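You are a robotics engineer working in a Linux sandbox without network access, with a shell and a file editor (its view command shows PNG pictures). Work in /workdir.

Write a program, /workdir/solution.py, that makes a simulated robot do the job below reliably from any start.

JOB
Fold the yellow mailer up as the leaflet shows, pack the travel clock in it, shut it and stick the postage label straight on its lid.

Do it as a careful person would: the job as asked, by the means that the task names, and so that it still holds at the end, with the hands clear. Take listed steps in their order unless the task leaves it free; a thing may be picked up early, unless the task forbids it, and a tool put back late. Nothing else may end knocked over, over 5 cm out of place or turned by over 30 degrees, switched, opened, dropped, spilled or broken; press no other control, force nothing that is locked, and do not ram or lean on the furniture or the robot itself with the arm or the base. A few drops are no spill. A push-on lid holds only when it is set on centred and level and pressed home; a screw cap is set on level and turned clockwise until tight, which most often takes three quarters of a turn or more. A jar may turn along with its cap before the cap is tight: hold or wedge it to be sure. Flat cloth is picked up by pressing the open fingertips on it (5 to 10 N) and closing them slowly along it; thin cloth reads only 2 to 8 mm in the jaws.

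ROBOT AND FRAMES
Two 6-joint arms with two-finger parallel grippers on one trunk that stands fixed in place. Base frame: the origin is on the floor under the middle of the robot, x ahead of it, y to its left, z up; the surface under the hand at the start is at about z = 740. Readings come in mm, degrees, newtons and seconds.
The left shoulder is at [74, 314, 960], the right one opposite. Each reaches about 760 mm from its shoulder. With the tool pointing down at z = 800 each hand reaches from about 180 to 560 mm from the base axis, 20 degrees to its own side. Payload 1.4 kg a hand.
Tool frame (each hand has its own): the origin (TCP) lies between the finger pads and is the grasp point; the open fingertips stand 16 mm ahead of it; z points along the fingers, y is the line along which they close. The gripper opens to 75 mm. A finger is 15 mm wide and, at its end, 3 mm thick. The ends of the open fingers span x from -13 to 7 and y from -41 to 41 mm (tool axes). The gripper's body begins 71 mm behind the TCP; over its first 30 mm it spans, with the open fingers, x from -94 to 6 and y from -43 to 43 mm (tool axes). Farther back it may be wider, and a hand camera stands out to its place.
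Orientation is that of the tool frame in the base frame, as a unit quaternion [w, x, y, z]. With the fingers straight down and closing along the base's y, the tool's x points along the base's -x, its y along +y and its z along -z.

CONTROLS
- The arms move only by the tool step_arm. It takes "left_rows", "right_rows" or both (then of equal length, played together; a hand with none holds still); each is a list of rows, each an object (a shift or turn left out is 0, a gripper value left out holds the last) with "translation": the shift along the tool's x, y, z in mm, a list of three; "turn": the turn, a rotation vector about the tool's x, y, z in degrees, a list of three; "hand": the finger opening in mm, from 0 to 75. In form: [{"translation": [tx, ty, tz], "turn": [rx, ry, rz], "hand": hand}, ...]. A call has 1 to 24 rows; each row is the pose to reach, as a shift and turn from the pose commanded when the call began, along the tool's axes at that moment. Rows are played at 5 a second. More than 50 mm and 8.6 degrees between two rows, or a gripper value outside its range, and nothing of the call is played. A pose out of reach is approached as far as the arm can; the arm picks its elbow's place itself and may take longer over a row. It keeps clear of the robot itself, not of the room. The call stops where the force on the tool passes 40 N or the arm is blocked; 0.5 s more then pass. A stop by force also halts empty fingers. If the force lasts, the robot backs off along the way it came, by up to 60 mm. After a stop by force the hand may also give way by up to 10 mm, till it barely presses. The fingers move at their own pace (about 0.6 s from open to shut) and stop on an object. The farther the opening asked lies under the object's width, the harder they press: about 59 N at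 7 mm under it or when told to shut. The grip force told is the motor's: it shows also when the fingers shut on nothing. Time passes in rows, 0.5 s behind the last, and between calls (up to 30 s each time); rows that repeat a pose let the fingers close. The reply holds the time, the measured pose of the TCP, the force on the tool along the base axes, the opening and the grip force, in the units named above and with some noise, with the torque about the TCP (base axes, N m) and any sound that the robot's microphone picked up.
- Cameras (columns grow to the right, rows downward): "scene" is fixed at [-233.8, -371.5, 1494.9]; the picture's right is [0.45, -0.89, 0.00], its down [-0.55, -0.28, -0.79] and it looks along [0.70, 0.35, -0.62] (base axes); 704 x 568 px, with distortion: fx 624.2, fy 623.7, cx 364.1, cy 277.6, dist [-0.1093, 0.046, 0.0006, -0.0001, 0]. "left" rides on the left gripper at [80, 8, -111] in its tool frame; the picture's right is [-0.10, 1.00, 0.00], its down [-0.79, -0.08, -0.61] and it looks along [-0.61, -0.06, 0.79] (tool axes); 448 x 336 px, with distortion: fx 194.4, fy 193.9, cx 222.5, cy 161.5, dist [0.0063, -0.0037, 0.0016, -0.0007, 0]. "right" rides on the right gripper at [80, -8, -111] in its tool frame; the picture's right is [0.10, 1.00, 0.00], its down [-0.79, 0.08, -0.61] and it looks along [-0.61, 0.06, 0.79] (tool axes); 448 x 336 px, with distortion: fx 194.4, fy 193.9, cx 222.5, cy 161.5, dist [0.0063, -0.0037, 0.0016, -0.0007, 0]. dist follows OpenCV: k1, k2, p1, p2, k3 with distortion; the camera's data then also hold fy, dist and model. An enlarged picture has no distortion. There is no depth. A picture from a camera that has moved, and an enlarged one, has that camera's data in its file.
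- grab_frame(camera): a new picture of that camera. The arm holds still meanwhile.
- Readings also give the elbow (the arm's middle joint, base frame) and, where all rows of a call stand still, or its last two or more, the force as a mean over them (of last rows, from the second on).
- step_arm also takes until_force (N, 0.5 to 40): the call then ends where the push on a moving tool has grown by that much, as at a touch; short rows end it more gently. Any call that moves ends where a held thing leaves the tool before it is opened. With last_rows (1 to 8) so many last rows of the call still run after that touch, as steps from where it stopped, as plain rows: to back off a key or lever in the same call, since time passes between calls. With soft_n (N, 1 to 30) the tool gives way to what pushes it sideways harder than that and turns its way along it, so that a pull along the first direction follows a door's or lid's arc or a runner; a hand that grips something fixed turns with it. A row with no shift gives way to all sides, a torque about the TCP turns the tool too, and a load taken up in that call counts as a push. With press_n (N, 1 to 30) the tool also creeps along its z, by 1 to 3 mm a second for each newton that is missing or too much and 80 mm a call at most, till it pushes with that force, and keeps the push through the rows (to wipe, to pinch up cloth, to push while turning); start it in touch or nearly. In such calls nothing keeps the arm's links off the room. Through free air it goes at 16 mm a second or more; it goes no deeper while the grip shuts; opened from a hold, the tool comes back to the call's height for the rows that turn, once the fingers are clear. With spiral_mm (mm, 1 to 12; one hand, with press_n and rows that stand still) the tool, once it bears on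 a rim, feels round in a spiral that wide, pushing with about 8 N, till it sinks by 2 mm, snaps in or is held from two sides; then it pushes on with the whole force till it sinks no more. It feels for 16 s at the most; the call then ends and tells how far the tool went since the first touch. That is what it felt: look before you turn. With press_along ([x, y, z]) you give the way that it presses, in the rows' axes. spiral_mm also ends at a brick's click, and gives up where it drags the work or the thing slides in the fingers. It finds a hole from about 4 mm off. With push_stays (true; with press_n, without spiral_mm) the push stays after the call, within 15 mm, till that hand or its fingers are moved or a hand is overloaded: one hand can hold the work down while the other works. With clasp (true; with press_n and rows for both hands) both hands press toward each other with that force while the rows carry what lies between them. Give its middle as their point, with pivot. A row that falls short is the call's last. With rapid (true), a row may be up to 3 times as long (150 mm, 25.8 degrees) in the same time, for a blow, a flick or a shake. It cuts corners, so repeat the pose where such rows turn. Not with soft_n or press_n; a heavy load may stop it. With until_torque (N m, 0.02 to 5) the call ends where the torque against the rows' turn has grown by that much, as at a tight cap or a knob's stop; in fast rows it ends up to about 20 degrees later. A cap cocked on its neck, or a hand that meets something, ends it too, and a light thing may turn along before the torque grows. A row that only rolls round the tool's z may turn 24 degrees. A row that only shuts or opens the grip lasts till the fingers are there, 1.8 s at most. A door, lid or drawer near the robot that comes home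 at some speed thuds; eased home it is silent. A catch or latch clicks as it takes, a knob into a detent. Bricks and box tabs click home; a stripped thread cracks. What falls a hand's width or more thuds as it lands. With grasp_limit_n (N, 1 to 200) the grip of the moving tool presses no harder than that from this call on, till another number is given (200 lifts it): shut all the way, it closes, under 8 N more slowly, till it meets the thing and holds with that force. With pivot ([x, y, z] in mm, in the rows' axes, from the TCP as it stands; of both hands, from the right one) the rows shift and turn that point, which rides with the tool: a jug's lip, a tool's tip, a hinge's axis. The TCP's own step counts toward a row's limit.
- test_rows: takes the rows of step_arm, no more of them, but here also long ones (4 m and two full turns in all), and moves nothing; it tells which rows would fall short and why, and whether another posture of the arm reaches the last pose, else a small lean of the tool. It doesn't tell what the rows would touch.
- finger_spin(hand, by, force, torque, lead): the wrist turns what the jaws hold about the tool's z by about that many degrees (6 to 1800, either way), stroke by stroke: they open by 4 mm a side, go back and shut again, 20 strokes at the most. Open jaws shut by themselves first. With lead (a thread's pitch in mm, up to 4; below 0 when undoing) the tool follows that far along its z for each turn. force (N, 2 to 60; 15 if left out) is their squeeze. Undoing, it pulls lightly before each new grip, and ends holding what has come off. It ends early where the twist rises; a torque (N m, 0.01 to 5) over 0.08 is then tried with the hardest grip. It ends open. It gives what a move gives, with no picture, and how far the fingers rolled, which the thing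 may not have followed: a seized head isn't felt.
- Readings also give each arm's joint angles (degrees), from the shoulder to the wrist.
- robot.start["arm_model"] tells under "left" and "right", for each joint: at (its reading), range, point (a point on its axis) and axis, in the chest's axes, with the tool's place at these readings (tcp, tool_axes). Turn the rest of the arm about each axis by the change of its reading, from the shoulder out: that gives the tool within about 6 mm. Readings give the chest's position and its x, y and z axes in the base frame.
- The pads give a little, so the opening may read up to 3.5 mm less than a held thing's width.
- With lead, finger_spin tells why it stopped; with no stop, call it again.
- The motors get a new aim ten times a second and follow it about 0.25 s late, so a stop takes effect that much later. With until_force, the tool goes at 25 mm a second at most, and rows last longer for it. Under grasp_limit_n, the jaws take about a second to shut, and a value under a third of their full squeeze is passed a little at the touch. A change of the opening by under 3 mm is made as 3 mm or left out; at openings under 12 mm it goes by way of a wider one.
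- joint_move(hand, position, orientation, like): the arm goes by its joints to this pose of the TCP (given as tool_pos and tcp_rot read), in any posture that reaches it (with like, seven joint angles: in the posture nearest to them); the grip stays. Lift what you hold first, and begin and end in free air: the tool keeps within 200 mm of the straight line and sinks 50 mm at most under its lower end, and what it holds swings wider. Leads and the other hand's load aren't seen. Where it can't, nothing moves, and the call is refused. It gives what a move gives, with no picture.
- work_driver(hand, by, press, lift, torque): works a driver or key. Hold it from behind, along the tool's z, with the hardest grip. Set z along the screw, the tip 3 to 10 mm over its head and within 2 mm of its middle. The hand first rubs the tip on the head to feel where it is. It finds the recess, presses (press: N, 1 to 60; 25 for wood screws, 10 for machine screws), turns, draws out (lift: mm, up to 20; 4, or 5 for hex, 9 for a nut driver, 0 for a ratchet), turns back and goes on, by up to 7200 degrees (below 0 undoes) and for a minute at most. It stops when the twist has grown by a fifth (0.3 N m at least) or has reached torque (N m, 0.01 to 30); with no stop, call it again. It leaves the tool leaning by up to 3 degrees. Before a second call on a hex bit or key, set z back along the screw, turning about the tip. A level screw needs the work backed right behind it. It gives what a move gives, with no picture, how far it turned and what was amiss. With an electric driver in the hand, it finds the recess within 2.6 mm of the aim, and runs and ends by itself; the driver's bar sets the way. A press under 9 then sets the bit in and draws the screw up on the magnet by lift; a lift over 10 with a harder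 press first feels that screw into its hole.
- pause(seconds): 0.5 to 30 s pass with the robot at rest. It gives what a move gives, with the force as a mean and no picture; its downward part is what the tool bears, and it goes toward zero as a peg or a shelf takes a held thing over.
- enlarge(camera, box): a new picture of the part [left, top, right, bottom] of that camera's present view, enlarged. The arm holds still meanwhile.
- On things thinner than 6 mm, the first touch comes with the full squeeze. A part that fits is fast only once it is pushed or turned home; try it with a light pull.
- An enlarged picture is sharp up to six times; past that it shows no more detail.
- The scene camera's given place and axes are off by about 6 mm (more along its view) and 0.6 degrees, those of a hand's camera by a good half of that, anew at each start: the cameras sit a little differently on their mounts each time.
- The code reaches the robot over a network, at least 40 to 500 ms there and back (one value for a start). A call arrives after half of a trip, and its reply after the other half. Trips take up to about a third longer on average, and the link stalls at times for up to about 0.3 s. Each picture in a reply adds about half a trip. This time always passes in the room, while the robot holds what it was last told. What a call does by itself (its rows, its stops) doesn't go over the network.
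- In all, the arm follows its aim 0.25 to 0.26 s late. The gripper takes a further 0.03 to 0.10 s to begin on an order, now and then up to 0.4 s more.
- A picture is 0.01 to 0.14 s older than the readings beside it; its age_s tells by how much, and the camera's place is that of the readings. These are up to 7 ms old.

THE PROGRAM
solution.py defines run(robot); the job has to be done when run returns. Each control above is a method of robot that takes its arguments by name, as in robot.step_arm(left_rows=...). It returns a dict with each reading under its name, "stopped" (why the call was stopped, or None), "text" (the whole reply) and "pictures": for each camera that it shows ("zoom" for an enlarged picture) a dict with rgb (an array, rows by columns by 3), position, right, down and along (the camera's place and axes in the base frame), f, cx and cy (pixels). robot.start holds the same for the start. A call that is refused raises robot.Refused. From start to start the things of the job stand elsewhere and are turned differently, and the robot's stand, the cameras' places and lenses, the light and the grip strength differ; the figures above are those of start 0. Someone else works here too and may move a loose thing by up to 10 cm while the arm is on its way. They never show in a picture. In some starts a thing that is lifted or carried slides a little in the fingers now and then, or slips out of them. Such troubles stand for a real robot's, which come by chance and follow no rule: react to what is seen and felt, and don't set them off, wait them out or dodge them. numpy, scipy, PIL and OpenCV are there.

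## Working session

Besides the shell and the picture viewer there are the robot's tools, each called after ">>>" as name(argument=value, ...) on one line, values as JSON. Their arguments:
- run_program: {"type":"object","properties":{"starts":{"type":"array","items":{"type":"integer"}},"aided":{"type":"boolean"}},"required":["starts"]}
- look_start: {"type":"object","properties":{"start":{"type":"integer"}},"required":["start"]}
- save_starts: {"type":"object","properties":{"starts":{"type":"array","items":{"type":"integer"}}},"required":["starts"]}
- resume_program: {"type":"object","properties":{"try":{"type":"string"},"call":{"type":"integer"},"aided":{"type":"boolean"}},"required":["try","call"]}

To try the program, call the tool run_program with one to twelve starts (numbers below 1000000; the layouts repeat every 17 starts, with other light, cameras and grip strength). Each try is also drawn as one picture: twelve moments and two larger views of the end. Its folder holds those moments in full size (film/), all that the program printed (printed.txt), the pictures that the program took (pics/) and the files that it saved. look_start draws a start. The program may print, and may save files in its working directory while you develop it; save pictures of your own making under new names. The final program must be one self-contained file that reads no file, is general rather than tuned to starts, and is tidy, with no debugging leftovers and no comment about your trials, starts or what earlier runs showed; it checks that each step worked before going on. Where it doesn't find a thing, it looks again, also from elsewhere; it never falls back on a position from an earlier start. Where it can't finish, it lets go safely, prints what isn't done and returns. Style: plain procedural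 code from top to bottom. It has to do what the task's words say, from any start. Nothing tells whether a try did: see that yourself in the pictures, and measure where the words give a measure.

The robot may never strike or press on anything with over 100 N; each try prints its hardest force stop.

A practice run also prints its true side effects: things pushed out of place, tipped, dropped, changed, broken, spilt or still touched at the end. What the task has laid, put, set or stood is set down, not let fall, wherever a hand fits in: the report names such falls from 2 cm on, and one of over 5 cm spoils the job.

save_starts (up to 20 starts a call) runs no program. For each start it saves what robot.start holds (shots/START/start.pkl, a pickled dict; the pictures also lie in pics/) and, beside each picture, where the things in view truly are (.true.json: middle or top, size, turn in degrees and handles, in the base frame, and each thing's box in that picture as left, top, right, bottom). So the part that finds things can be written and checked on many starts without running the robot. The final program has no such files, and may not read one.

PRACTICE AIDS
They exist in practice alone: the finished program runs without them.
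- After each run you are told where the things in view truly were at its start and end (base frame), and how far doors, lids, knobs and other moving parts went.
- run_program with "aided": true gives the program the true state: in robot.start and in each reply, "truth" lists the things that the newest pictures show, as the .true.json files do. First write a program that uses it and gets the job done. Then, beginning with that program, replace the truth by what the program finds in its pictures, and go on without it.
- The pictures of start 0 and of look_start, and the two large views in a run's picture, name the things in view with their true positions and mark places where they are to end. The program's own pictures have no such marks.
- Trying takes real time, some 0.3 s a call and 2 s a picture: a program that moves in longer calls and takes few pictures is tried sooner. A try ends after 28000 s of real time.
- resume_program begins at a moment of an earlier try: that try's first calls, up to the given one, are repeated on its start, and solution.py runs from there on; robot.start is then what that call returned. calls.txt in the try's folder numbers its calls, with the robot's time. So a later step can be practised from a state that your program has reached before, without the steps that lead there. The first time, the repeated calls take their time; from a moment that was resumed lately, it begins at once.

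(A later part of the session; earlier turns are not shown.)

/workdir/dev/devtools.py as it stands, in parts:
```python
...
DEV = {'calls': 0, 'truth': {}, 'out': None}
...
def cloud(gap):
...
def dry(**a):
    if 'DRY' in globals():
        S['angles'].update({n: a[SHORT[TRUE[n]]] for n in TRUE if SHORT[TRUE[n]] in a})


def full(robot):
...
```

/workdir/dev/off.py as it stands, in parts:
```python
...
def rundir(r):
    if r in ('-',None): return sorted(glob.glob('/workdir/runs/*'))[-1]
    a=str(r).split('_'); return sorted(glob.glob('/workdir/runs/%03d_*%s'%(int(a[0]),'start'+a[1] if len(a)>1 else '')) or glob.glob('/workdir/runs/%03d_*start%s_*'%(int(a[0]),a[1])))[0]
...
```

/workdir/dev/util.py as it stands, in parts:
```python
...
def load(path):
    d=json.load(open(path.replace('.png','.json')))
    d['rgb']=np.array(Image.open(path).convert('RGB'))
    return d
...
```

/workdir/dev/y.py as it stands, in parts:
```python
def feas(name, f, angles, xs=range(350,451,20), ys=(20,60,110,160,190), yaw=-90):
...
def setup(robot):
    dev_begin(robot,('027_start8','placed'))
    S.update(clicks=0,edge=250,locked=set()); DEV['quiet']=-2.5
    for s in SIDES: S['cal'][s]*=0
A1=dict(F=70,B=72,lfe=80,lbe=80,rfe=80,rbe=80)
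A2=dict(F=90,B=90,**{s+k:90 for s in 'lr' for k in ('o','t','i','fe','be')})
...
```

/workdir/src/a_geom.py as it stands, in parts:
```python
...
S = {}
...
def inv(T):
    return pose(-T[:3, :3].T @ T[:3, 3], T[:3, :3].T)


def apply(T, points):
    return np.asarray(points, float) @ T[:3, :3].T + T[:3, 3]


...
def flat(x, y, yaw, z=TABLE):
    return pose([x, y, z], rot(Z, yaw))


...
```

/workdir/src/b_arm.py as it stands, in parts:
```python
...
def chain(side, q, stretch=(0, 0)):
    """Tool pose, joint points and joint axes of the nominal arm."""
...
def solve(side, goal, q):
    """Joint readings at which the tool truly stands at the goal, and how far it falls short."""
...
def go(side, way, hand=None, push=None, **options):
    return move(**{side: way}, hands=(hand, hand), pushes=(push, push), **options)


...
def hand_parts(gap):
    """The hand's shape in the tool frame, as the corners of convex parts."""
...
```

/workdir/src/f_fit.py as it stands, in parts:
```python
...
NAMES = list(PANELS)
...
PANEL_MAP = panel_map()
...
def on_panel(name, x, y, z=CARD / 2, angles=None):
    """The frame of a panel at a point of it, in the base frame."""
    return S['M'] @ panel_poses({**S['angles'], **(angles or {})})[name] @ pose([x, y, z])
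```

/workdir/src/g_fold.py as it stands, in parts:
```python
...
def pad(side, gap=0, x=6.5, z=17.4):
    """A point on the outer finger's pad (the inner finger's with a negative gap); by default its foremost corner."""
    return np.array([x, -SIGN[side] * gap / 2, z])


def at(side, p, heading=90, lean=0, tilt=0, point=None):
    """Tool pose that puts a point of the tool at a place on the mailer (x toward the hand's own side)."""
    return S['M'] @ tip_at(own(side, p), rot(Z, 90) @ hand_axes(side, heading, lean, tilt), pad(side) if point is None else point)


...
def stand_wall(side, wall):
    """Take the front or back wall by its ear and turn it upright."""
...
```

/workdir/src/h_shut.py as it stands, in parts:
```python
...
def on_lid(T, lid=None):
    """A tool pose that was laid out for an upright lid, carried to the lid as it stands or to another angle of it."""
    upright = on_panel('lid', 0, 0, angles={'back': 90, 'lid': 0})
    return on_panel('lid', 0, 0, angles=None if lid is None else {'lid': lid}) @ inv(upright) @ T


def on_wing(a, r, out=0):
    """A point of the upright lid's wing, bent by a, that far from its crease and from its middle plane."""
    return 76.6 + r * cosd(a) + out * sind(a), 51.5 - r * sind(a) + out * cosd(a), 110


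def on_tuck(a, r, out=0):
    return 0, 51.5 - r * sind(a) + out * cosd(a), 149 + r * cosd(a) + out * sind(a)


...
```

View /workdir/pics/m.png

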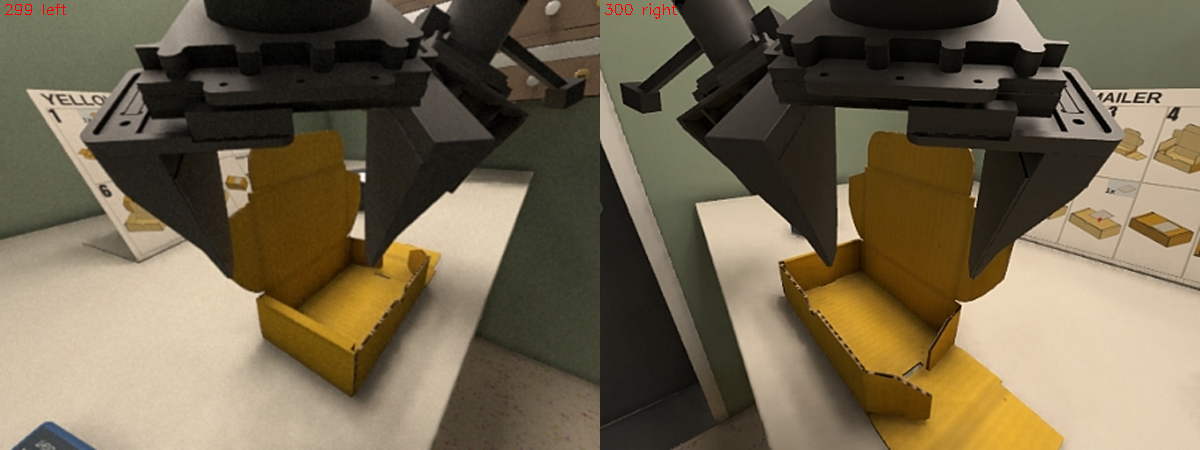

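```bash
cd /workdir && cat src/h_shut.py; ./seg 79 0 384 480 190
```

```text
# ---------------------------------------------------------------- shutting

def on_lid(T, lid=None):
    """A tool pose that was laid out for an upright lid, carried to the lid as it stands or to another angle of it."""
    upright = on_panel('lid', 0, 0, angles={'back': 90, 'lid': 0})
    return on_panel('lid', 0, 0, angles=None if lid is None else {'lid': lid}) @ inv(upright) @ T


def on_wing(a, r, out=0):
    """A point of the upright lid's wing, bent by a, that far from its crease and from its middle plane."""
    return 76.6 + r * cosd(a) + out * sind(a), 51.5 - r * sind(a) + out * cosd(a), 110


def on_tuck(a, r, out=0):
    return 0, 51.5 - r * sind(a) + out * cosd(a), 149 + r * cosd(a) + out * sind(a)


def fold_wing(side):
    """While the other hand holds the upright lid, turn a wing forward in the grip, then fold it far under between the fingers."""
    def handle(a, r=17):
        return on_lid(at(side, on_wing(a, r), 90 - a, 50, 0, pad(side, 0, -2)))

    def fork(*stops):
        move(**{side: [(on_lid(at(side, (x, 51.5 - depth, 110), 90, 55, 0, pad(side, -gap, -2))), own(side, -force * X), gap)
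                       for x, depth, gap, force in stops],
                other: [(hold, own(side, (force, 0, -3))) for *_, force in stops]}, rows=3)
    name, other = side + ' wing', OTHER[side]
    now, hold = S['angles'][name], on_lid(at(other, (52, 51.5, 165), 90, 58))
    move(**{side: [raised(handle(now, 70), 15), handle(now)], other: [hold @ pose(-50 * Z), hold]}, hands=(36, 36))
    move(**{side: handle(now), other: hold}, hands=(0, 0), rows=2)
    go(side, [handle(a) for a in np.linspace(now, 100, 7)[1:]], hold=10)
    go(side, [handle(78), handle(54)])
    grip(side, 26)
    go(side, handle(54, 58))
    fork((126, 18, 34, 0), (97, 19, 34, .4), (88, 25, 36, 1.6), (77, 28, 36, 3), (64, 27, 34, 3.3), (53, 24, 25, 3))
    wait(SET_TIME)
    fork((58, 53, 60, 0), (125, 53, 60, 0))
    go(other, [(hold, None, 0), (hold, None, 30), hold @ pose(-50 * Z)], rows=3)
    S['angles'][name] = 83


def back_out(side, gap=30, way=50):
    T = S['aim'][side]
    go(side, [T, (T, None, gap), T @ pose(-way * Z)], rows=3)


def bend_tuck():
    """While the left hand holds the lid by its wing, turn the tuck flap forward in the grip and push it on with the upper finger."""
    def wing(a):
        return on_lid(at('left', on_wing(a, 25), 90 - a, 58, 0, pad('left', 0, -2)))

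    def stance(a, gap=0, force=0, r=25):
        T = on_lid(at('right', np.add(on_tuck(a, r, gap / 12), 30 * X), 90, 32, -min(a, 72), pad('right', gap)))
        return T, force * np.array([0, np.interp(a, [70, 110], [-.2, .2]), -1]), gap
    now = S['angles']['tuck']
    move(parked('left'), parked('right'))
    move([wing(82) @ pose(-50 * Z), wing(82)], at('right', (80, 20, 230), 90, 40), hands=(36, 40))
    grip('left', 0)
    go('right', [stance(now)[0] @ pose(-50 * Z), stance(now)[0]])
    grip('right', 0)
    go('right', [stance(a) for a in np.linspace(now, 72, 7)[1:]], hold=5)
    go('right', [stance(*p) for p in ((78, 8, 3, 26), (85, 16, 5, 28), (98, 26, 5.5, 29), (112, 30, 5.5, 29))], rows=3)
    wait(8)
    go('right', [stance(*p) for p in ((95, 30, 3, 29), (72, 34, 0, 29), (45, 40, 0, 31))], rows=3)
    go('right', [shifted(S['aim']['right'], 70, 0, 10), parked('right')])
    go('left', wing(92), rows=3)
    back_out('left')
    S['angles']['tuck'] = 62


def forked(lid, tuck, r, gap, inward=0, closing=0):
    """The open fingers over the lid's edge, the near one on the tuck flap, pushing toward the lid's crease and round it."""
    T = at('right', np.add(on_tuck(tuck, r, 2), 14 * X), 90, 34, lid + np.interp(lid, [5, 75], [8, -48]), pad('right', -gap))
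    return on_lid(T, lid), rot(X, lid) @ [0, -closing, -inward], gap


def fork_tuck():
    """Slip the open fingers over the lid's edge, which folds the tuck flap under."""
    lid, tuck = S['angles']['lid'], min(S['angles']['tuck'], 78)
    first = forked(lid, tuck - 14, 32, 48)
    go('right', [shifted(first[0], 70, 0, 35), raised(first[0], 25), first], 48)
    for stop in ((tuck + 3, 32, 46, 3, .5), (86, 31, 44, 5), (103, 30, 38, 5.5), (121, 29, 27, 5.5)):
        go('right', forked(lid, *stop), rows=3)


def back_box():
    """Set the left fingers on the table behind the mailer, so that it cannot slide away."""
    def stance(x, y, z):
        return at('left', (x, y, z), 90, 36, 19)
    go('left', [stance(120, 85, 90), stance(30, 80, 30), stance(-20, 72, 10), stance(-20, 57, 7)], 0)
    go('left', [stance(-20, 57, -1), (stance(-20, 57, 0), -14 * Z)], rows=3)


def lower_lid():
    """Carry the lid down in the fork until its flap is behind the front wall."""
    def carry(*angles):
        go('right', [forked(a, 120, 29, 27 + a / 30, 4.5, 2.5) for a in angles], mm=7)

    def pressing(lid, tilt, gap, force):
        return on_lid(at('right', (14, 53, 122), 90, 34, lid + tilt, pad('right', gap)), lid), -force * np.array([0, cosd(lid), 1]), gap
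    lid = S['angles']['lid']
    move(parked('left'), [parked('right'), at('right', (120, -10, 205), 90, 36)])
    if lid > 20:
        back_box()
    fork_tuck()
    if lid <= 20:
        carry(14, 26)
        back_box()
    for a in (36, 46, 56, 64, 72):
        if a > lid:
            carry(a)
    go('right', [pressing(*p) for p in ((77, -44, 31, 3.5), (80, -35, 36, 3.5))], rows=4)
    wait(4)
    go('right', [pressing(80, -30, 42, 0), raised(pressing(80, -20, 50, 0)[0], 70)], rows=3)
    go('right', parked('right'))
    let_up('left', 30, -15)
    go('left', [shifted(S['aim']['left'], -130, 0, 50), parked('left')])
    S['angles'].update({'lid': 78, 'tuck': 98, 'left wing': 88, 'right wing': 88})


def press_lid():
    move(at('left', (200, -20, 135), 60, 25), at('right', (0, -30, 100), 20, 22), hands=(None, 50))
    hold_down('right', 0, -32, 50, 22, 12, 0, z=51)
    wait(5)
    let_up('right', 50)
    S['angles'].update(lid=90, tuck=90)
#384 L(-80 28 106) e(0 4 3) f(-1 -2 2) o2.0 M 377 43 742 y-91 t0 | 
#385 R(31 57 175) e(1 2 1) f(0 0 0) o40.0 M 377 42 742 y-91 t0 | 
#386 R(31 53 170) e(1 -2 -4) f(0 1 1) o2.2 M 378 42 742 y-90 t0 | T=-2 
#387 R(33 34 158) e(3 3 0) f(0 -2 1) o2.0 M 379 41 742 y-91 t1 | T=70 
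#388 R(31 26 139) e(1 4 12) f(0 1 -7) o30.8 M 375 43 742 y-92 t0 | T=75 
#389 M 375 43 741 y-92 t0 | 
#390 R(31 24 163) e(1 3 3) f(0 0 0) o39.8 M 369 48 742 y-97 t0 | T=43 lw=88 
#391 R(164 -19 135) e(-1 1 0) f(0 0 0) o39.8 M 370 47 742 y-96 t0 | 
#392 L(-77 28 107) e(-1 4 3) f(0 -2 1) o2.0 M 379 44 741 y-90 t0 | lw=92 
#393 L(-73 -16 134) e(1 2 3) f(0 0 0) o30.0 M 379 43 741 y-90 t0 | lw=83 
== bend_tuck 393 
#394 L(-113 -40 128) e(1 3 1) f(0 0 0) o74.5 R(113 -43 129) e(0 0 3) f(0 0 -1) o74.8 | 
 fit 0.97 s0.000 d(2 3 0.5) T=44/43
== inspect 396 
#397 L(-164 -17 135) e(1 3 0) f(0 0 0) o74.5 R(165 -18 135) e(0 2 0) f(0 0 0) o74.8 | 
#398 L(-81 25 104) e(0 2 1) f(-1 -1 1) o35.6 R(80 23 230) e(0 3 0) f(0 0 0) o39.8 | 
#399 L(-80 26 105) e(0 3 1) f(-1 -2 2) o2.2 M 378 40 742 y-90 t0 | 
#400 R(31 35 165) e(1 -1 -2) f(0 0 0) o39.8 M 379 40 742 y-90 t0 | 
#401 R(30 35 166) e(0 -1 -1) f(0 0 0) o2.2 | 
#402 R(29 29 157) e(-1 0 0) f(1 -1 0) o2.0 M 380 40 742 y-90 t0 | T=71 
#403 R(29 24 138) e(-1 4 12) f(0 1 -7) o30.5 M 379 40 742 y-90 t0 | T=77 
#404 M 379 40 741 y-90 t0 | 
#405 R(29 19 162) e(-1 0 2) f(0 1 -1) o39.5 M 373 44 742 y-94 t0 | T=44 lw=86 
#406 R(165 -19 135) e(0 1 0) f(0 0 0) o39.5 | 
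#407 L(-76 25 105) e(-1 2 1) f(0 -1 0) o2.2 M 380 42 741 y-89 t0 | lw=92 
#408 L(-74 -17 131) e(0 2 1) f(0 -1 1) o30.2 | lw=83 
== bend_tuck 408 
#409 L(-113 -41 128) e(0 2 1) f(0 0 0) o74.5 R(114 -42 128) e(1 1 2) f(0 0 -1) o74.5 | 
 fit 0.95 s0.000 d(2 1 0.2)
== inspect 411 
#412 L(-165 -19 135) e(0 1 0) f(0 0 0) o74.5 R(165 -18 135) e(0 2 0) f(0 0 0) o74.5 | 
#413 L(-80 26 103) e(1 3 0) f(-1 -4 4) o35.6 R(81 20 230) e(1 0 0) f(0 0 0) o39.5 | 
#414 L(-80 28 103) e(1 5 0) f(-1 -5 5) o2.2 M 379 38 742 y-90 t0 | L=0 
#415 R(29 35 166) e(-1 0 0) f(0 0 0) o39.5 | 
#416 R(29 36 167) e(-1 1 0) f(0 0 1) o2.0 M 381 37 742 y-89 t0 | 
#417 R(29 29 157) e(-1 0 0) f(1 -1 1) o2.0 M 381 36 742 y-90 t0 | T=70 
#418 R(29 24 138) e(-1 4 12) f(0 1 -7) o30.5 M 380 37 742 y-90 t0 | T=78 
#419 M 380 37 741 y-90 t0 | 
#420 R(29 20 162) e(-1 1 2) f(0 0 0) o40.6 M 375 40 742 y-94 t0 | T=45 lw=85 
#421 R(164 -19 136) e(-1 1 1) f(0 0 0) o40.6 M 375 40 742 y-93 t0 | 
#422 L(-76 25 104) e(0 3 1) f(0 -2 1) o2.2 M 382 38 741 y-88 t0 | lw=90 
#423 L(-72 -16 132) e(2 4 2) f(0 -2 1) o30.2 | lw=83 
== bend_tuck 423 
#424 L(-113 -42 126) e(0 2 0) f(0 0 1) o75.0 R(114 -43 129) e(0 1 2) f(0 0 -1) o75.0 | 
 fit 0.94 s0.000 d(4 1 2.0)
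== inspect 426 
#427 L(-164 -17 135) e(1 3 0) f(0 0 0) o75.0 R(165 -18 135) e(0 2 0) f(0 0 0) o75.0 | 
#428 L(-78 22 104) e(2 0 1) f(0 0 0) o36.1 R(80 21 229) e(0 1 -1) f(0 0 0) o40.0 | 
#429 L(-80 24 105) e(1 1 2) f(0 -1 0) o2.2 M 381 33 742 y-88 t0 | 
#430 R(30 33 165) e(0 -1 -1) f(0 0 0) o40.0 | 
#431 R(28 35 167) e(-2 0 0) f(0 0 0) o2.0 M 382 33 742 y-88 t0 | 
#432 R(28 29 157) e(-2 0 0) f(1 -2 1) o2.0 M 383 32 742 y-88 t0 | T=70 
#433 R(30 23 133) e(0 3 7) f(1 0 -6) o30.5 M 382 32 742 y-88 t0 | T=91 
#434 M 382 32 741 y-88 t0 | 
#435 R(29 19 162) e(-1 1 2) f(0 0 0) o40.3 M 380 33 742 y-89 t0 | T=53 
#436 R(164 -19 135) e(-1 1 0) f(0 0 0) o40.3 | 
#437 L(-75 26 105) e(0 4 2) f(0 -2 1) o2.0 M 389 34 742 y-85 t0 | lw=90 
#438 L(-74 -19 130) e(0 1 0) f(0 -1 1) o30.0 M 389 34 741 y-85 t0 | lw=83 
== bend_tuck 438 
#439 L(-112 -41 127) e(1 3 1) f(-1 0 0) o74.8 R(113 -41 129) e(0 2 2) f(0 0 -1) o75.0 | 
 fit 0.94 s0.000 d(4 7 2.4) T=54/53
== inspect 441 
#442 L(-116 -1 20) e(1 -1 -1) f(-1 0 1) o59.9 R(132 11 35) e(15 11 14) f(-8 1 -9) o59.9 | !rlabel=4 !rfeeder=0
#443 L(-88 4 26) e(9 4 4) f(1 0 0) o59.9 R(110 14 33) e(13 14 11) f(-10 1 -7) o59.9 M 389 24 741 y-86 t0 | !rfeeder=0
#444 L(-94 2 23) e(3 2 2) f(2 0 -1) o59.9 R(102 8 22) e(6 8 0) f(-5 -1 -1) o60.2 M 375 41 742 y-92 t0 | li=101 !rfeeder=0
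#445 L(-141 3 64) e(1 3 1) f(0 0 0) o59.9 R(141 4 65) e(-1 4 1) f(0 0 0) o59.9 M 367 42 741 y-94 t0 | !rfeeder=0
== slide_box 445 
#446 L(-113 -41 128) e(1 2 1) f(0 0 0) o74.8 R(113 -41 130) e(-1 3 3) f(0 0 -1) o75.0 | 
 fit 0.98 s0.000 d(3 -4 -4.0)
== inspect 448 
#449 L(-165 -17 136) e(0 3 1) f(0 0 0) o74.8 R(120 -9 205) e(0 1 0) f(0 0 0) o75.0 | 
#450 R(13 52 179) e(-1 2 8) f(-1 0 -2) o47.9 | 
#451 R(17 39 158) e(3 -3 -6) f(0 0 -2) o45.1 | L=4 T=61 
#452 R(19 34 145) e(5 -3 -3) f(0 1 -5) o45.1 | L=6 T=85 
#453 R(19 31 139) e(5 -5 -1) f(-1 1 -6) o38.1 | T=100 
#454 R(18 28 131) e(4 -7 -1) f(0 1 -6) o27.4 | T=121 
== fork_tuck 454 
#455 R(18 0 117) e(4 -4 -1) f(0 1 -6) o27.7 | L=26 
#456 L(19 55 6) e(-1 -2 -1) f(0 0 0) o0.0 | 
#457 L(17 56 -1) e(-3 -1 -1) f(1 0 -14) o0.0 | 
#458 R(18 -9 107) e(4 -2 -1) f(-1 2 -6) o27.7 | L=36 
#459 R(17 -14 96) e(3 2 -1) f(-1 2 -5) o27.7 M 370 42 741 y-95 t0 | L=45 T=123 lw=87 rw=86 
#460 R(18 -20 84) e(4 3 0) f(0 2 -4) o27.7 | L=55 
#461 R(18 -24 73) e(4 2 -1) f(-1 3 -4) o27.7 | L=64 
#462 R(18 -27 61) e(4 2 -1) f(0 3 -4) o27.7 | L=72 T=121 
#463 R(16 -30 57) e(2 5 4) f(-1 -1 -5) o36.4 M 370 43 741 y-95 t0 | F=88 T=108 
#464 | 
#465 R(13 -41 129) e(-1 2 4) f(0 0 -1) o42.6 M 364 44 741 y-95 t0 | L=70 T=101 
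#466 R(162 -18 137) e(-3 2 2) f(0 0 -1) o42.6 | 
#467 L(22 72 31) e(2 0 1) f(0 0 0) o0.0 | 
#468 L(-163 -17 137) e(2 3 2) f(0 0 -1) o0.0 | 
== lower_lid 468 
#469 L(-112 -41 129) e(2 3 2) f(0 0 -1) o75.0 R(115 -42 126) e(2 2 0) f(0 0 0) o74.5 | 
 fit 0.98 s0.000 d(-2 -4 -0.5) L=71/70 T=100/101 lw=88/88 rw=88/88
== inspect 471 
#472 L(-117 0 21) e(0 0 0) f(0 0 0) o59.9 R(117 -1 21) e(0 -1 0) f(0 0 0) o59.6 | 
#473 L(-98 0 23) e(-1 0 1) f(4 0 -1) o59.9 R(98 1 21) e(1 1 -1) f(-3 0 0) o59.6 M 364 45 741 y-95 t0 | rw=89 
#474 L(-97 1 21) e(0 1 0) f(3 0 0) o59.9 R(98 1 21) e(1 1 0) f(-4 0 -1) o59.6 M 364 45 741 y-91 t0 | 
#475 L(-143 1 65) e(-1 1 1) f(1 0 -1) o59.9 R(141 2 65) e(-1 2 2) f(0 0 -1) o59.6 | L=43 rw=86 !rfeeder=0
== slide_box 475 
#476 L(-114 -41 128) e(-1 3 2) f(0 0 -1) o75.0 R(113 -41 130) e(0 3 3) f(0 0 -1) o74.5 | T=72 
 fit 0.54 s0.029 d(0 -8 -0.1) L=72/43 T=100/72
 fit 0.54 s0.029 d(0 -8 -0.1) L=72/43 T=100/72
#479 L(-127 -67 154) e(0 1 1) f(0 0 -1) o75.0 R(127 -67 155) e(0 2 2) f(0 0 -1) o74.5 | 
 fit 0.12 s0.174 d(-0 1 -0.1) L=85/43 T=100/72
 fit 0.20 s0.136 d(-0 1 -0.1) L=68/43 T=100/72
```

```bash
cd /workdir && for s in 7 9 10 12; do echo "-- $s"; grep -B9 -A2 -m1 '== lower_lid' runs/079_start$s/notes.txt | grep -v '^#[0-9]* t[0-9]* L(' | sed 's/ t[0-9]* / /; s/  */ /g; s/ stops so far.*//' | cut -c1-150;  grep -B8 '== bend_tuck' runs/079_start$s/notes.txt | grep -E 'R\([0-9]+ [0-9]+ 1[23].\)|STOP|stopped' | sed 's/ t[0-9]* / /; s/  */ /g; s/ stops so far.*//'| cut -c1-150; done; grep -n -B3 -A1 -m1 'stopped in' runs/079_start10/notes.txt | cut -c1-330;  grep -n -B3 -A1 -m1 -E 'stopped in|out of reach' runs/079_start12/notes.txt | cut -c1-330; sed -n 1,32p src/d_blank.py
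```

```text
-- 7
#414 R(18 -20 83) e(4 3 -2) f(0 1 -4) o27.6 M 396 58 741 y-91 t0 | L=56 rw=87 
#415 R(18 -23 72) e(4 3 -1) f(0 1 -3) o27.6 | L=64 
#416 R(18 -25 62) e(4 3 0) f(0 2 -4) o27.6 | L=72 
#417 R(16 -30 58) e(2 5 5) f(-2 0 -6) o35.8 | F=88 T=109 
#418 | 
#419 R(12 -43 127) e(-2 0 2) f(0 0 -1) o41.8 M 389 59 741 y-91 t0 | L=70 T=101 
#420 R(165 -19 136) e(0 1 1) f(0 0 -1) o41.8 | 
== lower_lid 422 
 fit 0.98 s0.000 d(-1 -5 -0.8) L=72/70 T=99/101 lw=88/88 rw=88/88
#372 R(30 23 139) e(0 4 13) f(0 1 -7) o31.0 M 380 61 742 y-90 t0 | T=77 
#387 R(28 20 130) e(-2 1 4) f(0 1 -6) o30.8 M 386 59 742 y-87 t0 | T=100 
-- 9
#427 R(17 -18 87) e(3 5 3) f(0 2 -5) o27.6 | L=50 lw=87 
#428 R(18 -21 77) e(4 6 3) f(-1 3 -5) o27.8 | L=58 
#429 R(17 -24 67) e(3 5 4) f(-1 4 -5) o27.8 | L=66 
#430 R(15 -33 56) e(1 1 2) f(-1 0 -5) o35.6 M 403 53 741 y-89 t0 | L=75 T=114 
#431 | 
#432 R(12 -43 127) e(-2 0 2) f(0 0 0) o41.6 M 400 53 741 y-90 t0 | L=70 T=102 
#433 R(165 -19 136) e(0 1 1) f(0 0 -1) o41.6 | 
== lower_lid 435 
 fit 0.98 s0.000 d(-1 -8 -0.8) L=72/69 T=98/102 lw=88/88 rw=88/88
#407 R(29 24 136) e(-1 3 9) f(0 0 -6) o30.9 M 403 52 742 y-91 t0 | T=86 
-- 10
#495 R(17 -22 83) e(3 1 -1) f(-1 2 -5) o27.6 M 406 83 741 y-90 t0 | L=54
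#496 R(18 -22 72) e(4 4 -2) f(0 1 -3) o27.6 M 409 83 741 y-90 t0 | L=63
#497 R(20 -25 60) e(6 4 -2) f(0 2 -3) o28.3 M 410 82 741 y-90 t0 | L=71 T=121 lw=88
#498 R(15 -32 57) e(1 2 4) f(-2 0 -5) o35.5 M 408 83 741 y-90 t0 | L=73 T=108
#499 |
#500 R(11 -44 130) e(-3 -1 5) f(-1 1 -2) o41.5 M 400 84 741 y-91 t0 | L=70 T=101
#501 R(162 -21 139) e(-3 -1 4) f(0 1 -2) o41.5 |
== lower_lid 503 
 fit 0.96 s0.000 d(-0 -4 -1.2) L=72/70 T=98/101 lw=88/88 rw=88/88
#446 R(32 22 135) e(2 3 9) f(-1 2 -7) o30.7 M 385 89 742 y-85 t0 | T=76
#468 R(28 18 125) e(-2 -1 -1) f(0 1 -5) o30.7 M 393 80 741 y-90 t0 | T=103
-- 12
#418 R(16 -18 87) e(2 5 2) f(0 1 -4) o27.8 M 397 49 741 y-90 t0 | L=51 
#419 R(17 -21 77) e(3 5 3) f(0 2 -4) o27.8 | L=59 
#420 R(17 -24 67) e(3 5 5) f(-1 4 -5) o27.8 | L=66 
#421 R(16 -30 57) e(2 4 3) f(-1 -1 -4) o35.8 | L=75 T=112 rw=88 
#422 | 
#423 R(11 -42 127) e(-3 1 2) f(0 0 0) o41.8 M 390 49 741 y-90 t0 | L=70 T=102 
#424 R(164 -20 136) e(-1 0 1) f(0 0 0) o41.8 | 
== lower_lid 426 
 fit 0.99 s0.000 d(-0 -6 -0.6) L=72/70 T=101/102 lw=88/88 rw=88/88
#398 R(29 22 133) e(-1 2 6) f(0 1 -6) o30.0 M 393 49 742 y-92 t0 | T=94 
397-#425 t1071 L(-114 -43 126) e(-1 0 -1) f(0 -1 1) o74.6 R(113 -43 128) e(-1 1 1) f(0 0 0) o74.9  |  
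398-  fit 0.94 s0.000 d(1 3 0.0) rw=82/86
399-== inspect 427 
400:#428 t1077 L(-129 7 38) e(-12 7 16) f(-1 0 2) o59.8 R(127 9 45) e(10 9 24) f(1 -1 2) o60.0  |  !rfeeder=0 !rlabel=2 stops so far: 1, the hardest at 40 N stopped in row 11 (right hand): the force on the tool passed its limit at 40 N (the readings are from after the stop); the commanded pose is now the measured one
401-#429 t1079 L(-130 8 38) e(0 0 0) f(0 0 0) o59.8  |   stops so far: 1, the hardest at 40 N
244-#281 t579 L(-88 -6 6) e(3 -3 -7) f(-3 0 -14) o20.4  M 389 40 741 y-89 t0 | L=-1 lt=80 li=100  heard: click
245-== seat_tab left 281 
246-#282 t580 L(-79 0 12) e(12 3 -1) f(-3 1 -2) o19.9  M 389 29 743 y-91 t1 |  
247:#283 t582 L(-65 8 21) e(26 11 8) f(-5 3 -6) o29.5  M 395 13 741 y-92 t0 | F=88 lt=75 li=104  left hand out of reach, approached as far as the arm can: row 1 (row 1: the arm can't take that pose from this posture; short by 0.0 mm and 8.0 degrees)
248-#284 t584 L(-68 6 21) e(-3 -2 0) f(-5 -5 3) o29.5  M 393 19 741 y-91 t0 |  
# ---------------------------------------------------------------- the mailer

# The mailer's frame: origin under the middle of its floor, x to the right, y toward the lid.
CARD = 3.0


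def mirrored(half):
    return half + [(-x, y) for x, y in half[::-1]]


def make_panels():
    """name: (parent, point on the crease, axis that folds it up, outline), all on the flat blank."""
    panels = {
        'floor': (None, None, None, mirrored([(88.2, -51.5), (88.2, 51.5)])),
        'front': ('floor', (0, -51.5), -X, mirrored([(3, -89.2), (8, -92.2), (11.1, -99.6), (86.3, -99.6), (86.3, -51.5)])),
        'back': ('floor', (0, 51.5), X, mirrored([(86.3, 51.5), (86.3, 100.7)])),
        'lid': ('back', (0, 99.6), X, mirrored([(78.2, 99.6), (78.2, 200.5)])),
        'tuck': ('lid', (0, 199), X, mirrored([(72.8, 199), (72.8, 220.6), (71.2, 228.4), (66, 235.9), (59.9, 240), (50.8, 241.9)]))}
    sides = {
        'outer': ('floor', 88.2, [(88.2, -51.5), (95.3, -53), (137.8, -53), (137.8, 53), (95.3, 53), (88.2, 51.5)]),
        'top': ('outer', 136.2, [(136.2, -48.8), (143.1, -48.8), (143.1, 48.8), (136.2, 48.8)]),
        'inner': ('top', 143.1, [(143.1, -48.8), (150, -48.6), (190.4, -45.7), (190.4, -10.1), (193.3, -8), (193.3, 8),
                                 (190.4, 10.1), (190.4, 45.7), (150, 48.6), (143.1, 48.8)]),
        'front ear': ('front', 84.9, [(84.9, -97.6), (108.2, -96.2), (133.1, -81.8), (133.1, -59), (129.3, -55.2), (84.9, -55.2)]),
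        'back ear': ('back', 84.9, [(84.9, 55.2), (129.3, 55.2), (133.1, 59), (133.1, 81.8), (108.2, 96.2), (84.9, 97.6)]),
        'wing': ('lid', 76.6, [(76.6, 103), (83.8, 103.9), (89.4, 106.7), (97.5, 113.6), (104.1, 122), (110.3, 131.9),
                               (116.8, 145), (116.8, 179.4), (76.6, 194.2)])}
    for side in SIDES:
        s = SIGN[side]
        for name, (parent, x, outline) in sides.items():
            parent = parent if parent in panels else side + ' ' + parent
            panels[side + ' ' + name] = (parent, (s * x, 0), -s * Y, [(s * x, y) for x, y in outline][::s])
```

```bash
cd /workdir && cat > /tmp/a.py <<'E'
import sys; sys.path.insert(0,'/workdir/dev')
from off import *
import re
for s in (0,1,7,9,10,12):
    d=rundir('79_%d'%s)
    for m in re.finditer(r'== seat_tab (\w+) (\d+)',open(d+'/notes.txt').read()):
        st=pickle.load(open(d+'/cp_%s.pkl'%m[2],'rb'))[0]; S.update(st); side=m[1]
        q=S['q'][side]; T,p,a=chain(side,q)
        c=apply(T,hand_parts(20).reshape(-1,3))
        print(s,side,q.round(),'wrist',p[3].round(),p[4].round(),'cam',c[16:24][c[16:24,0].argmin()].round(),c[16:24,2].min().round(),S['cal'][side][:6].round(1))
print(S['model']['left']['low'],S['model']['left']['high'])
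E
python3 /tmp/a.py; cat dev/t.py dev/r.py dry; ls dev
```

```text
0 left [ 41.  37. 113.  20. 126.  28.] wrist [325.  69. 990.] [364.  35. 923.] cam [217.  91. 823.] 796.0 [-0.3 -0.3  0.4 -2.3  0.8  2. ]
0 right [ 49.  48.  90.  38. 130.  35.] wrist [336.  22. 994.] [365.  55. 922.] cam [226. -14. 825.] 799.0 [-0.1 -0.9  0.7 -2.6 -2.4  3.1]
1 left [ 39.  36. 114.  19. 125.  31.] wrist [332.  79. 990.] [373.  46. 924.] cam [225. 123. 834.] 792.0 [ 1.3 -1.   0.9 -1.3  2.2 -1.4]
1 left [ 39.  36. 114.  19. 125.  31.] wrist [332.  79. 990.] [373.  46. 924.] cam [225. 123. 834.] 792.0 [ 1.3 -1.   0.9 -1.3  2.2 -1.4]
7 left [ 40.  34. 117.  16. 129.  32.] wrist [319.  82. 991.] [360.  47. 927.] cam [219. 126. 830.] 788.0 [-0.6 -1.2  1.3 -0.7 -2.2 -3. ]
7 right [ 52.  50.  87.  39. 129.  44.] wrist [328.  41. 993.] [356.  76. 922.] cam [220. -14. 833.] 790.0 [-0.4 -0.8  0.9 -0.8 -1.2 -1.9]
9 left [ 43.  34. 117.  13. 127.  32.] wrist [308.  67. 997.] [351.  27. 937.] cam [218. 106. 829.] 790.0 [-1.1 -0.4  0.4  6.1  0.2  0.5]
9 right [ 49.  51.  85.  41. 128.  40.] wrist [350.  28. 991.] [379.  61. 919.] cam [236.   4. 822.] 795.0 [ 1.4 -1.4  1.2 -2.1  0.6  1.8]
10 left [ 18.  24. 139. -10. 117.   8.] wrist [304. 221. 983.] [369. 200. 935.] cam [223. 261. 827.] 787.0 [ 1.  -0.2  1.1  0.4  3.7 -2.4]
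10 right [ 61.  84.  17.  78. 129.  56.] wrist [319. 168. 999.] [338. 203. 925.] cam [210. 116. 831.] 791.0 [ 0.  -0.7  0.6  2.7 -0.5 -2. ]
12 left [ 42.  35. 115.  16. 127.  33.] wrist [316.  66. 993.] [358.  28. 932.] cam [220. 108. 829.] 788.0 [-0.9 -1.   0.9  2.3 -0.2 -2.1]
12 right [ 49.  50.  87.  40. 130.  45.] wrist [342.  28. 993.] [369.  61. 921.] cam [229. -23. 833.] 790.0 [ 0.4 -0.9  0.8 -2.1 -1.5 -3.2]
[-145.  -85.   17.  -85.    5. -115.] [170. 115. 172.  85. 175. 115.]
def run(robot):
    dev_begin(robot,('027_start8','placed'))
    S.update(angles=dict.fromkeys(NAMES[1:], 0),clicks=0,edge=270,locked=set(),M=flat(330,50,-90),place=flat(365,50,-90)); DEV['quiet']=-2.5
    raise_walls(); close_sides(); pack(); shut(); stick_label()
    pickle.dump(DEV['rec'],open('/tmp/rec.pkl','wb'))
def feas(name, f, angles, xs=range(350,451,20), ys=(20,60,110,160,190), yaw=-90):
    global planned
    rec={}
    def planned(goals):
        for side,(T,gap,push) in goals.items():
            gap=S['hand'][side] if gap is None else gap
            q=S['q'][side]; U,p,a=true_chain(side,q,S['cal'][side],weight_torque(side,q))
            Uc=chain(side,q+np.degrees(np.cross(a,apply(U,TIP)-p)@push/1000/STIFFNESS))[0]
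            C=apply(Uc,hand_parts(gap).reshape(-1,3))
            rec['slab']=min(rec.get('slab',299),np.r_[C[C[:,2]<850,0],299].min())
            rec['short']=max(rec.get('short',0),np.linalg.norm(untwist(inv(U)@T)))
            rec['j3']=min(rec.get('j3',999),q[2])
    print(name)
    for y in ys:
        o=' y%3d'%y
        for x in xs:
            S.update(angles={**dict.fromkeys(NAMES[1:],0)},M=flat(x,y,yaw),place=flat(x,y,yaw)); dry(**angles)
            for s in SIDES: S['q'][s]=solve(s,parked(s),[SIGN[s]*35,50,70,60,90,0])[0]; S['aim'][s]=parked(s); S['push'][s]=np.zeros(3)
            rec.clear(); f()
            o+=' |%d: %3d %2d %2s'%(x,rec['slab'],rec['j3'],'%d'%rec['short'] if rec['short']>2 else '')
        print(o)
def setup(robot):
    dev_begin(robot,('027_start8','placed'))
    S.update(clicks=0,edge=250,locked=set()); DEV['quiet']=-2.5
    for s in SIDES: S['cal'][s]*=0
A1=dict(F=70,B=72,lfe=80,lbe=80,rfe=80,rbe=80)
A2=dict(F=90,B=90,**{s+k:90 for s in 'lr' for k in ('o','t','i','fe','be')})
#!/usr/bin/env python3
"""./dry [x]: play dev/x.py's motions without a robot and print reach and clearance warnings."""
import sys,os,glob,traceback
os.chdir('/tmp')
for f in sorted(glob.glob('/workdir/src/[a-y]_*.py'))+['/workdir/dev/devtools.py','/workdir/dev/%s.py'%(sys.argv[1:] or ['x'])[0]]: exec(compile(open(f).read(),f,'exec'))
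note=print; DRY=1
def play(paths,**o):
    DEV['g0']=dict(S['hand']); n=max(map(len,paths.values())); DEV['rows']=DEV.get('rows',0)+n+4
    for i in range(n):
        g={s:p[min(i,len(p)-1)] for s,p in paths.items()}
        for s in g:
            command(s,g[s][0],g[s][2])
            if g[s][1] is not None: S['hand'][s]=g[s][1]
        planned(g)
        DEV.setdefault('rec',[]).append(([n for f in traceback.extract_stack() if f.name not in ('play','move','go','<module>','g','grip') for n in (f.name,f.lineno)],{s:(inv(S['M'])@g[s][0],S['hand'][s],S['M'][:3,:3].T@g[s][2]) for s in g}))
    for s in paths: S['aim'][s],_,S['push'][s]=paths[s][-1]
    w=warnings()
    if DEV.get('quiet'): w=' '.join(x for x in w.split() if ':' not in x or float(x.split('=')[1])<DEV['quiet'])
    if w: print(' '.join('%s:%d'%(f.name,f.lineno) for f in traceback.extract_stack() if f.name not in ('play','move','go','<module>','g','grip','run','achieve')),w)
    return True
felt=lambda s:np.zeros(3)
tool=lambda s:S['aim'][s]
opening=lambda s:S['hand'][s]
for n in ('look','prepare','zoom','shot','checkpoint','wait','learn_lag','scan_crease','survey'): globals()[n]=lambda *a,**k:None
let_go=anchor=lambda:None
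refine=survey=clock_packed=holds_clock=lambda *a,**k:1
spot_clock=lambda v:DEV.get('clock',flat(450,380,12))
spot_label=lambda v:DEV.get('label',flat(484,-257,-108,815))
fit_label=lambda v,L,*a:L
_seat=seat_tab
def seat_tab(s): _seat(s); S['clicks']+=1
import types
_main=run
run(types.SimpleNamespace(start={},Refused=ValueError))
print('seconds',DEV.get('rows',0)/5)
base.py
c2.py
c3.py
c4.py
caldata.pkl
devtools.py
e1.py
ed.py
f.py
kin.py
lay.py
m.py
m2.py
m3.py
m4.py
off.py
r.py
rect.npy
rect.py
t.py
util.py
vis0.py
x.py
y.py
```

```bash
cd /workdir && grep -H 'out of reach' runs/0[5-7]*/notes.txt | sed -E 's/runs.(...)_[^/]*(start[0-9]+)[^:]*:(#[0-9]+).*\|(.*) (left|right) hand out of reach, approached as far as the arm can:/\1 \2 \3 \4 \5/' | cut -c1-230 | tail -24; ./seg 79 12 276 290 | cut -c1-140
```

```text
076 start1 #227   !lslab=148 left row 2 (row 2: the arm would meet the robot's body; short by 18.0 mm and 3.0 degrees)
076 start1 #230   !lslab=147 left row 1 (row 1: the arm would meet the robot's body; short by 7.0 mm and 1.0 degrees)
076 start1 #232    left row 1 (row 1: the arm would meet the robot's body; short by 31.0 mm and 3.0 degrees)
076 start1 #234    left row 1 (row 1: the arm would meet the robot's body; short by 36.0 mm and 7.0 degrees)
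076 start10 #175    right row 6 (row 6: the arm would meet the robot's body; short by 16.0 mm and 1.0 degrees)
076 start10 #192   !rslab=156 right row 5 (row 5: the arm would meet the robot's body; short by 18.0 mm and 3.0 degrees)
076 start10 #209   !rslab=131 right row 4 (row 4: the arm would meet the robot's body; short by 7.0 mm and 3.0 degrees)
076 start10 #225   !lslab=128 left row 5 (row 5: the arm would meet the robot's body; short by 6.0 mm and 1.0 degrees)
076 start10 #228    left row 1 (row 1: the arm would meet the robot's body; short by 14.0 mm and 2.0 degrees)
076 start10 #230    left row 1 (row 1: the arm would meet the robot's body; short by 39.0 mm and 5.0 degrees)
076 start10 #232  B=53 lw=38  left row 1 (row 1: the arm would meet the robot's body; short by 18.0 mm and 6.0 degrees)
076 start10 #236  B=63 !lslab=150 left row 3 (row 3: the arm would meet the robot's body; short by 6.0 mm and 1.0 degrees)
076 start10 #239   !lslab=151 left row 1 (row 1: the arm would meet the robot's body; short by 15.0 mm and 2.0 degrees)
076 start10 #241    left row 1 (row 1: the arm would meet the robot's body; short by 39.0 mm and 5.0 degrees)
076 start10 #243    left row 1 (row 1: the arm would meet the robot's body; short by 17.0 mm and 5.0 degrees)
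076 start7 #164    right row 6 (row 6: the arm would meet the robot's body; short by 19.0 mm and 2.0 degrees)
076 start7 #181   !rslab=151 right row 5 (row 5: the arm would meet the robot's body; short by 16.0 mm and 3.0 degrees)
076 start7 #197   !lslab=137 left row 6 (row 6: the arm would meet the robot's body; short by 15.0 mm and 3.0 degrees)
076 start7 #200    left row 1 (row 1: the arm would meet the robot's body; short by 14.0 mm and 2.0 degrees)
076 start7 #202    left row 1 (row 1: the arm would meet the robot's body; short by 36.0 mm and 4.0 degrees)
076 start7 #204    left row 1 (row 1: the arm would meet the robot's body; short by 21.0 mm and 5.0 degrees)
076 start7 #208   !lslab=158 left row 3 (row 3: the arm would meet the robot's body; short by 10.0 mm and 2.0 degrees)
079 start12 #283  F=88 lt=75 li=104  left row 1 (row 1: the arm can't take that pose from this posture; short by 0.0 mm and 8.0 degrees)
079 start9 #460   !hands=3 right row 6 (row 6: the arm would meet the other arm; short by 13.0 mm and 4.0 degrees)
#276 R(112 -19 54) e(-2 0 -1) f(1 -2 2) o22.1 | 
#277 R(166 -21 134) e(1 -1 -1) f(0 0 0) o22.1 | B=86 
#278 L(-87 -2 8) e(-3 -2 -3) f(0 -1 -9) o8.4 M 388 44 742 y-91 t0 | 
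#279 L(-88 -6 6) e(-1 -3 -5) f(-3 -1 -14) o10.3 | lt=64 li=116 
#280 L(-88 -6 6) e(1 -3 -6) f(-3 -1 -14) o14.9 M 389 41 741 y-90 t0 | lt=75 li=105 
#281 L(-88 -6 6) e(3 -3 -7) f(-3 0 -14) o20.4 M 389 40 741 y-89 t0 | L=-1 lt=80 li=100 heard: click
== seat_tab left 281 
#282 L(-79 0 12) e(12 3 -1) f(-3 1 -2) o19.9 M 389 29 743 y-91 t1 | 
#283 L(-65 8 21) e(26 11 8) f(-5 3 -6) o29.5 M 395 13 741 y-92 t0 | F=88 lt=75 li=104 left hand out of reach, approached as far as the arm c
#284 L(-68 6 21) e(-3 -2 0) f(-5 -5 3) o29.5 M 393 19 741 y-91 t0 | 
#285 R(167 -20 134) e(1 1 0) f(0 0 0) o22.1 | 
#286 L(-64 -7 59) e(-5 -2 3) f(-5 -4 2) o29.5 | 
#287 R(175 -26 173) e(0 0 1) f(0 0 0) o22.1 | 
#288 L(-78 -15 172) e(-19 -10 0) f(-5 -4 1) o29.5 | 
#289 | 
#290 L(-292 -114 195) e(-19 -18 -32) f(-7 -10 21) o74.9 | 
```

```bash
cd /workdir && cp -r src src_bak4 && cat dev/ed.py && cp dev/r.py dev/y.py && cat >> dev/y.py <<'E'
def run(robot):
    setup(robot)
    for F in (60,65,72,80):
        feas('stand front F=%d'%F, lambda: stand_wall('right','front'), {**A1,'F':F}, xs=(380,390,400), ys=(20,54,120))
E
./dry y | grep -v '^stand_wall\|<lambda>'; cp dev/r.py dev/y.py && cat >> dev/y.py <<'E'
def run(robot):
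    setup(robot)
    from scipy.spatial import cKDTree
    S.update(angles={**dict.fromkeys(NAMES[1:],0)},M=flat(380,45,-90)); dry(**A2,lw=83,rw=83)
    r,k=np.nonzero(PANEL_MAP[::2,::2]==NAMES.index('tuck')); g=np.c_[k*2-250,r*2-250,np.full(len(r),3)]
    for a,z,lean in ((82,110,58),(76,110,58),(76,100,58),(72,100,58),(70,105,52),(66,105,52),(72,100,66)):
        p=np.array(on_wing(a,25)); p[2]=z
        T=on_lid(at('left',p,90-a,lean,0,pad('left',0,-2)))
        c=apply(T,cloud(2)); out=[]
        for t in (72,85,100,112):
            U=on_panel('tuck',0,0,0,{'tuck':t}); loc=apply(inv(U),c)
            out.append(cKDTree(c).query(apply(U,g))[0].min())
        print(a,z,lean,np.round(out),solve('left',T,[-35,50,70,60,90,0])[0].round())
E
./dry y
```

```text
import re
def sub(p, a, b):
    p='/workdir/src/'+p+'.py' if '/' not in p else p
    s=open(p).read(); assert s.count(a)==1,(p,a,s.count(a)); open(p,'w').write(s.replace(a,b))
def func(name, new):
    import glob
    ps=[p for p in glob.glob('/workdir/src/*.py') if '\ndef %s('%name in open(p).read()]; assert len(ps)==1,(name,ps)
    p=ps[0]; s=open(p).read()
    i=s.index('\ndef %s('%name)+1; m=re.search(r'\n\n\n+(?=\S)',s[i:]); j=i+m.start() if m else len(s.rstrip('\n'))
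    open(p,'w').write(s[:i]+new.strip('\n')+s[j:] if new else s[:i]+s[j:].lstrip('\n'))
stand front F=60
 y 20 |380: 159 109    |390: 168 107    |400: 178 105   
 y 54 |380: 159 102    |390: 169 100    |400: 179 98   
 y120 |380: 160 85    |390: 170 83    |400: 180 80   
stand front F=65
 y 20 |380: 165 109    |390: 175 107    |400: 185 105   
 y 54 |380: 166 102    |390: 176 100    |400: 185 98   
 y120 |380: 167 85    |390: 176 83    |400: 186 80   
stand front F=72
 y 20 |380: 177 109    |390: 186 107    |400: 196 105   
 y 54 |380: 177 102    |390: 187 100    |400: 197 98   
 y120 |380: 178 85    |390: 188 83    |400: 197 80   
stand front F=80
 y 20 |380: 206 109    |390: 216 107    |400: 225 105   
 y 54 |380: 193 102    |390: 203 100    |400: 213 98   
 y120 |380: 194 85    |390: 203 83    |400: 213 80   
seconds 378.0
82 110 58 [7. 6. 6. 6.] [ 36.   6. 149. -30. 114.  16.]
76 110 58 [11.  9.  9.  9.] [ 33.   5. 151. -33. 106.  10.]
76 100 58 [11. 10. 10. 10.] [ 33.   7. 152. -36. 106.  10.]
72 100 58 [13. 12. 12. 12.] [ 30.   7. 153. -37. 100.   7.]
70 105 52 [10.  9. 10. 10.] [ 29.   5. 147. -23.  97.   5.]
66 105 52 [12. 11. 11. 12.] [ 27.   4. 147. -23.  92.   2.]
72 100 66 [20. 18. 16. 16.] [ 31.  12. 159. -57. 102.   5.]
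seconds 0.0
```

```bash
cd /workdir && cp dev/r.py dev/y.py && cat >> dev/y.py <<'E'
def run(robot):
    setup(robot); DEV['quiet']=0; DEV['depth']=9; DEV['apart']=29
    S.update(angles={**dict.fromkeys(NAMES[1:],0)},M=flat(380,45,-90)); dry(**A2,lw=83,rw=83)
    def stance(a, gap=0, force=0, r=25):
        T = on_lid(at('right', np.add(on_tuck(a, r, gap / 12), 30 * X), 90, 32, -min(a, 72), pad('right', gap)))
        return T, force * np.array([0, np.interp(a, [70, 110], [-.2, .2]), -1]), gap
    go('left',on_lid(at('left', on_wing(82, 25), 8, 58, 0, pad('left', 0, -2))),0)
    go('right',stance(72)); print('--')
    for p in ((72,0,0,25),(78, 8, 3, 26), (85, 16, 5, 28), (98, 26, 5.5, 29), (112, 30, 5.5, 29)):
        dry(T=p[0]); go('right',stance(*p))
        T=inv(S['M'])@S['aim']['right']; g=p[1]
        print(p,S['q']['right'].round(),apply(T,pad('right',g)).round(),apply(T,pad('right',-g)).round(),T[:3,:3].T.round(2).tolist(), chain('right',S['q']['right'])[1][2:5].round().tolist())
E
./dry y; ./seg 79 0 330 384 | tail -22 | cut -c1-150
```

```text
 !l:lw=-1
--
 !r:T=-0
(72, 0, 0, 25) [ 56.  25. 143. -61. 112. -74.] [ 30.  28. 157.] [ 30.  28. 157.] [[0.85, 0.5, -0.16], [-0.0, -0.31, -0.95], [-0.53, 0.81, -0.26]] [[132.0, -192.0, 1200.0], [195.0, -99.0, 974.0], [240.0, -30.0, 991.0]]
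 !r:T=1
(78, 8, 3, 26) [ 57.  26. 143. -62. 112. -74.] [ 30.  26. 155.] [ 30.  24. 147.] [[0.85, 0.5, -0.16], [-0.0, -0.31, -0.95], [-0.53, 0.81, -0.26]] [[134.0, -187.0, 1198.0], [192.0, -99.0, 969.0], [238.0, -30.0, 986.0]]
 !r:T=1
(85, 16, 5, 28) [ 57.  27. 144. -64. 113. -74.] [ 30.  24. 153.] [ 30.  19. 138.] [[0.85, 0.5, -0.16], [-0.0, -0.31, -0.95], [-0.53, 0.81, -0.26]] [[136.0, -182.0, 1195.0], [189.0, -99.0, 963.0], [234.0, -30.0, 979.0]]
 !r:T=2
(98, 26, 5.5, 29) [ 58.  30. 144. -67. 113. -73.] [ 30.  22. 147.] [ 30.  14. 122.] [[0.85, 0.5, -0.16], [-0.0, -0.31, -0.95], [-0.53, 0.81, -0.26]] [[141.0, -172.0, 1189.0], [187.0, -99.0, 952.0], [231.0, -30.0, 969.0]]
 !r:T=2
(112, 30, 5.5, 29) [ 58.  32. 144. -69. 113. -73.] [ 30.  24. 140.] [ 30.  14. 112.] [[0.85, 0.5, -0.16], [-0.0, -0.31, -0.95], [-0.53, 0.81, -0.26]] [[146.0, -165.0, 1184.0], [187.0, -99.0, 944.0], [232.0, -30.0, 960.0]]
seconds 11.4
== slide_box 364 
#365 L(-112 -41 129) e(1 3 2) f(0 0 -1) o75.0 R(114 -41 130) e(0 2 4) f(0 0 -2) o75.0 | 
 fit 0.88 s0.000 d(2 4 -0.1) rw=-3/-37
== inspect 367 
#368 L(-53 54 165) e(-1 0 0) f(0 0 0) o36.1 R(101 53 101) e(2 -1 -2) f(0 0 0) o36.1 M 374 44 741 y-91 t0 | rw=-34 
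#369 L(-53 54 163) e(-1 -1 -1) f(0 0 0) o2.0 R(101 52 101) e(2 -2 -2) f(0 0 0) o2.2 M 373 46 743 y-91 t1 | rw=-3 
#370 L(-52 56 164) e(0 2 -1) f(0 0 0) o2.0 R(73 29 103) e(0 -2 -1) f(0 1 0) o2.2 M 378 45 742 y-90 t0 | rw=100 
#371 | 
#372 L(-53 55 164) e(-1 0 -1) f(0 0 0) o2.0 R(91 33 102) e(2 -2 -2) f(0 0 0) o2.2 M 377 46 742 y-90 t0 | rw=55 
#373 R(91 33 102) e(2 -2 -2) f(0 0 0) o26.0 | 
#374 R(113 4 107) e(-1 3 3) f(0 0 0) o26.0 | 
#375 L(-53 54 164) e(-1 0 -1) f(3 0 -3) o2.0 R(55 42 107) e(-3 0 4) f(-3 0 -1) o25.2 M 377 46 741 y-90 t0 | rw=140 
#376 | 
#377 L(-53 54 163) e(-1 0 -2) f(0 0 -3) o2.0 R(127 31 105) e(-2 1 1) f(0 0 0) o60.2 | rw=83 
#378 L(-94 56 194) e(0 1 2) f(0 0 -1) o30.0 | 
== fold_wing right 378 
#379 L(-114 -42 128) e(0 1 2) f(0 0 -1) o75.0 R(113 -41 128) e(0 2 1) f(0 0 0) o75.0 | 
 fit 0.95 s0.000 d(-2 2 0.4) rw=80/83
== inspect 381 
#382 L(-166 -18 135) e(-1 2 0) f(0 0 0) o75.0 R(165 -19 135) e(0 1 0) f(0 0 0) o75.0 | 
#383 L(-80 27 105) e(0 3 2) f(0 -1 1) o36.1 R(80 22 229) e(0 2 -1) f(0 0 0) o40.0 | 
#384 L(-80 28 106) e(0 4 3) f(-1 -2 2) o2.0 M 377 43 742 y-91 t0 | 
```

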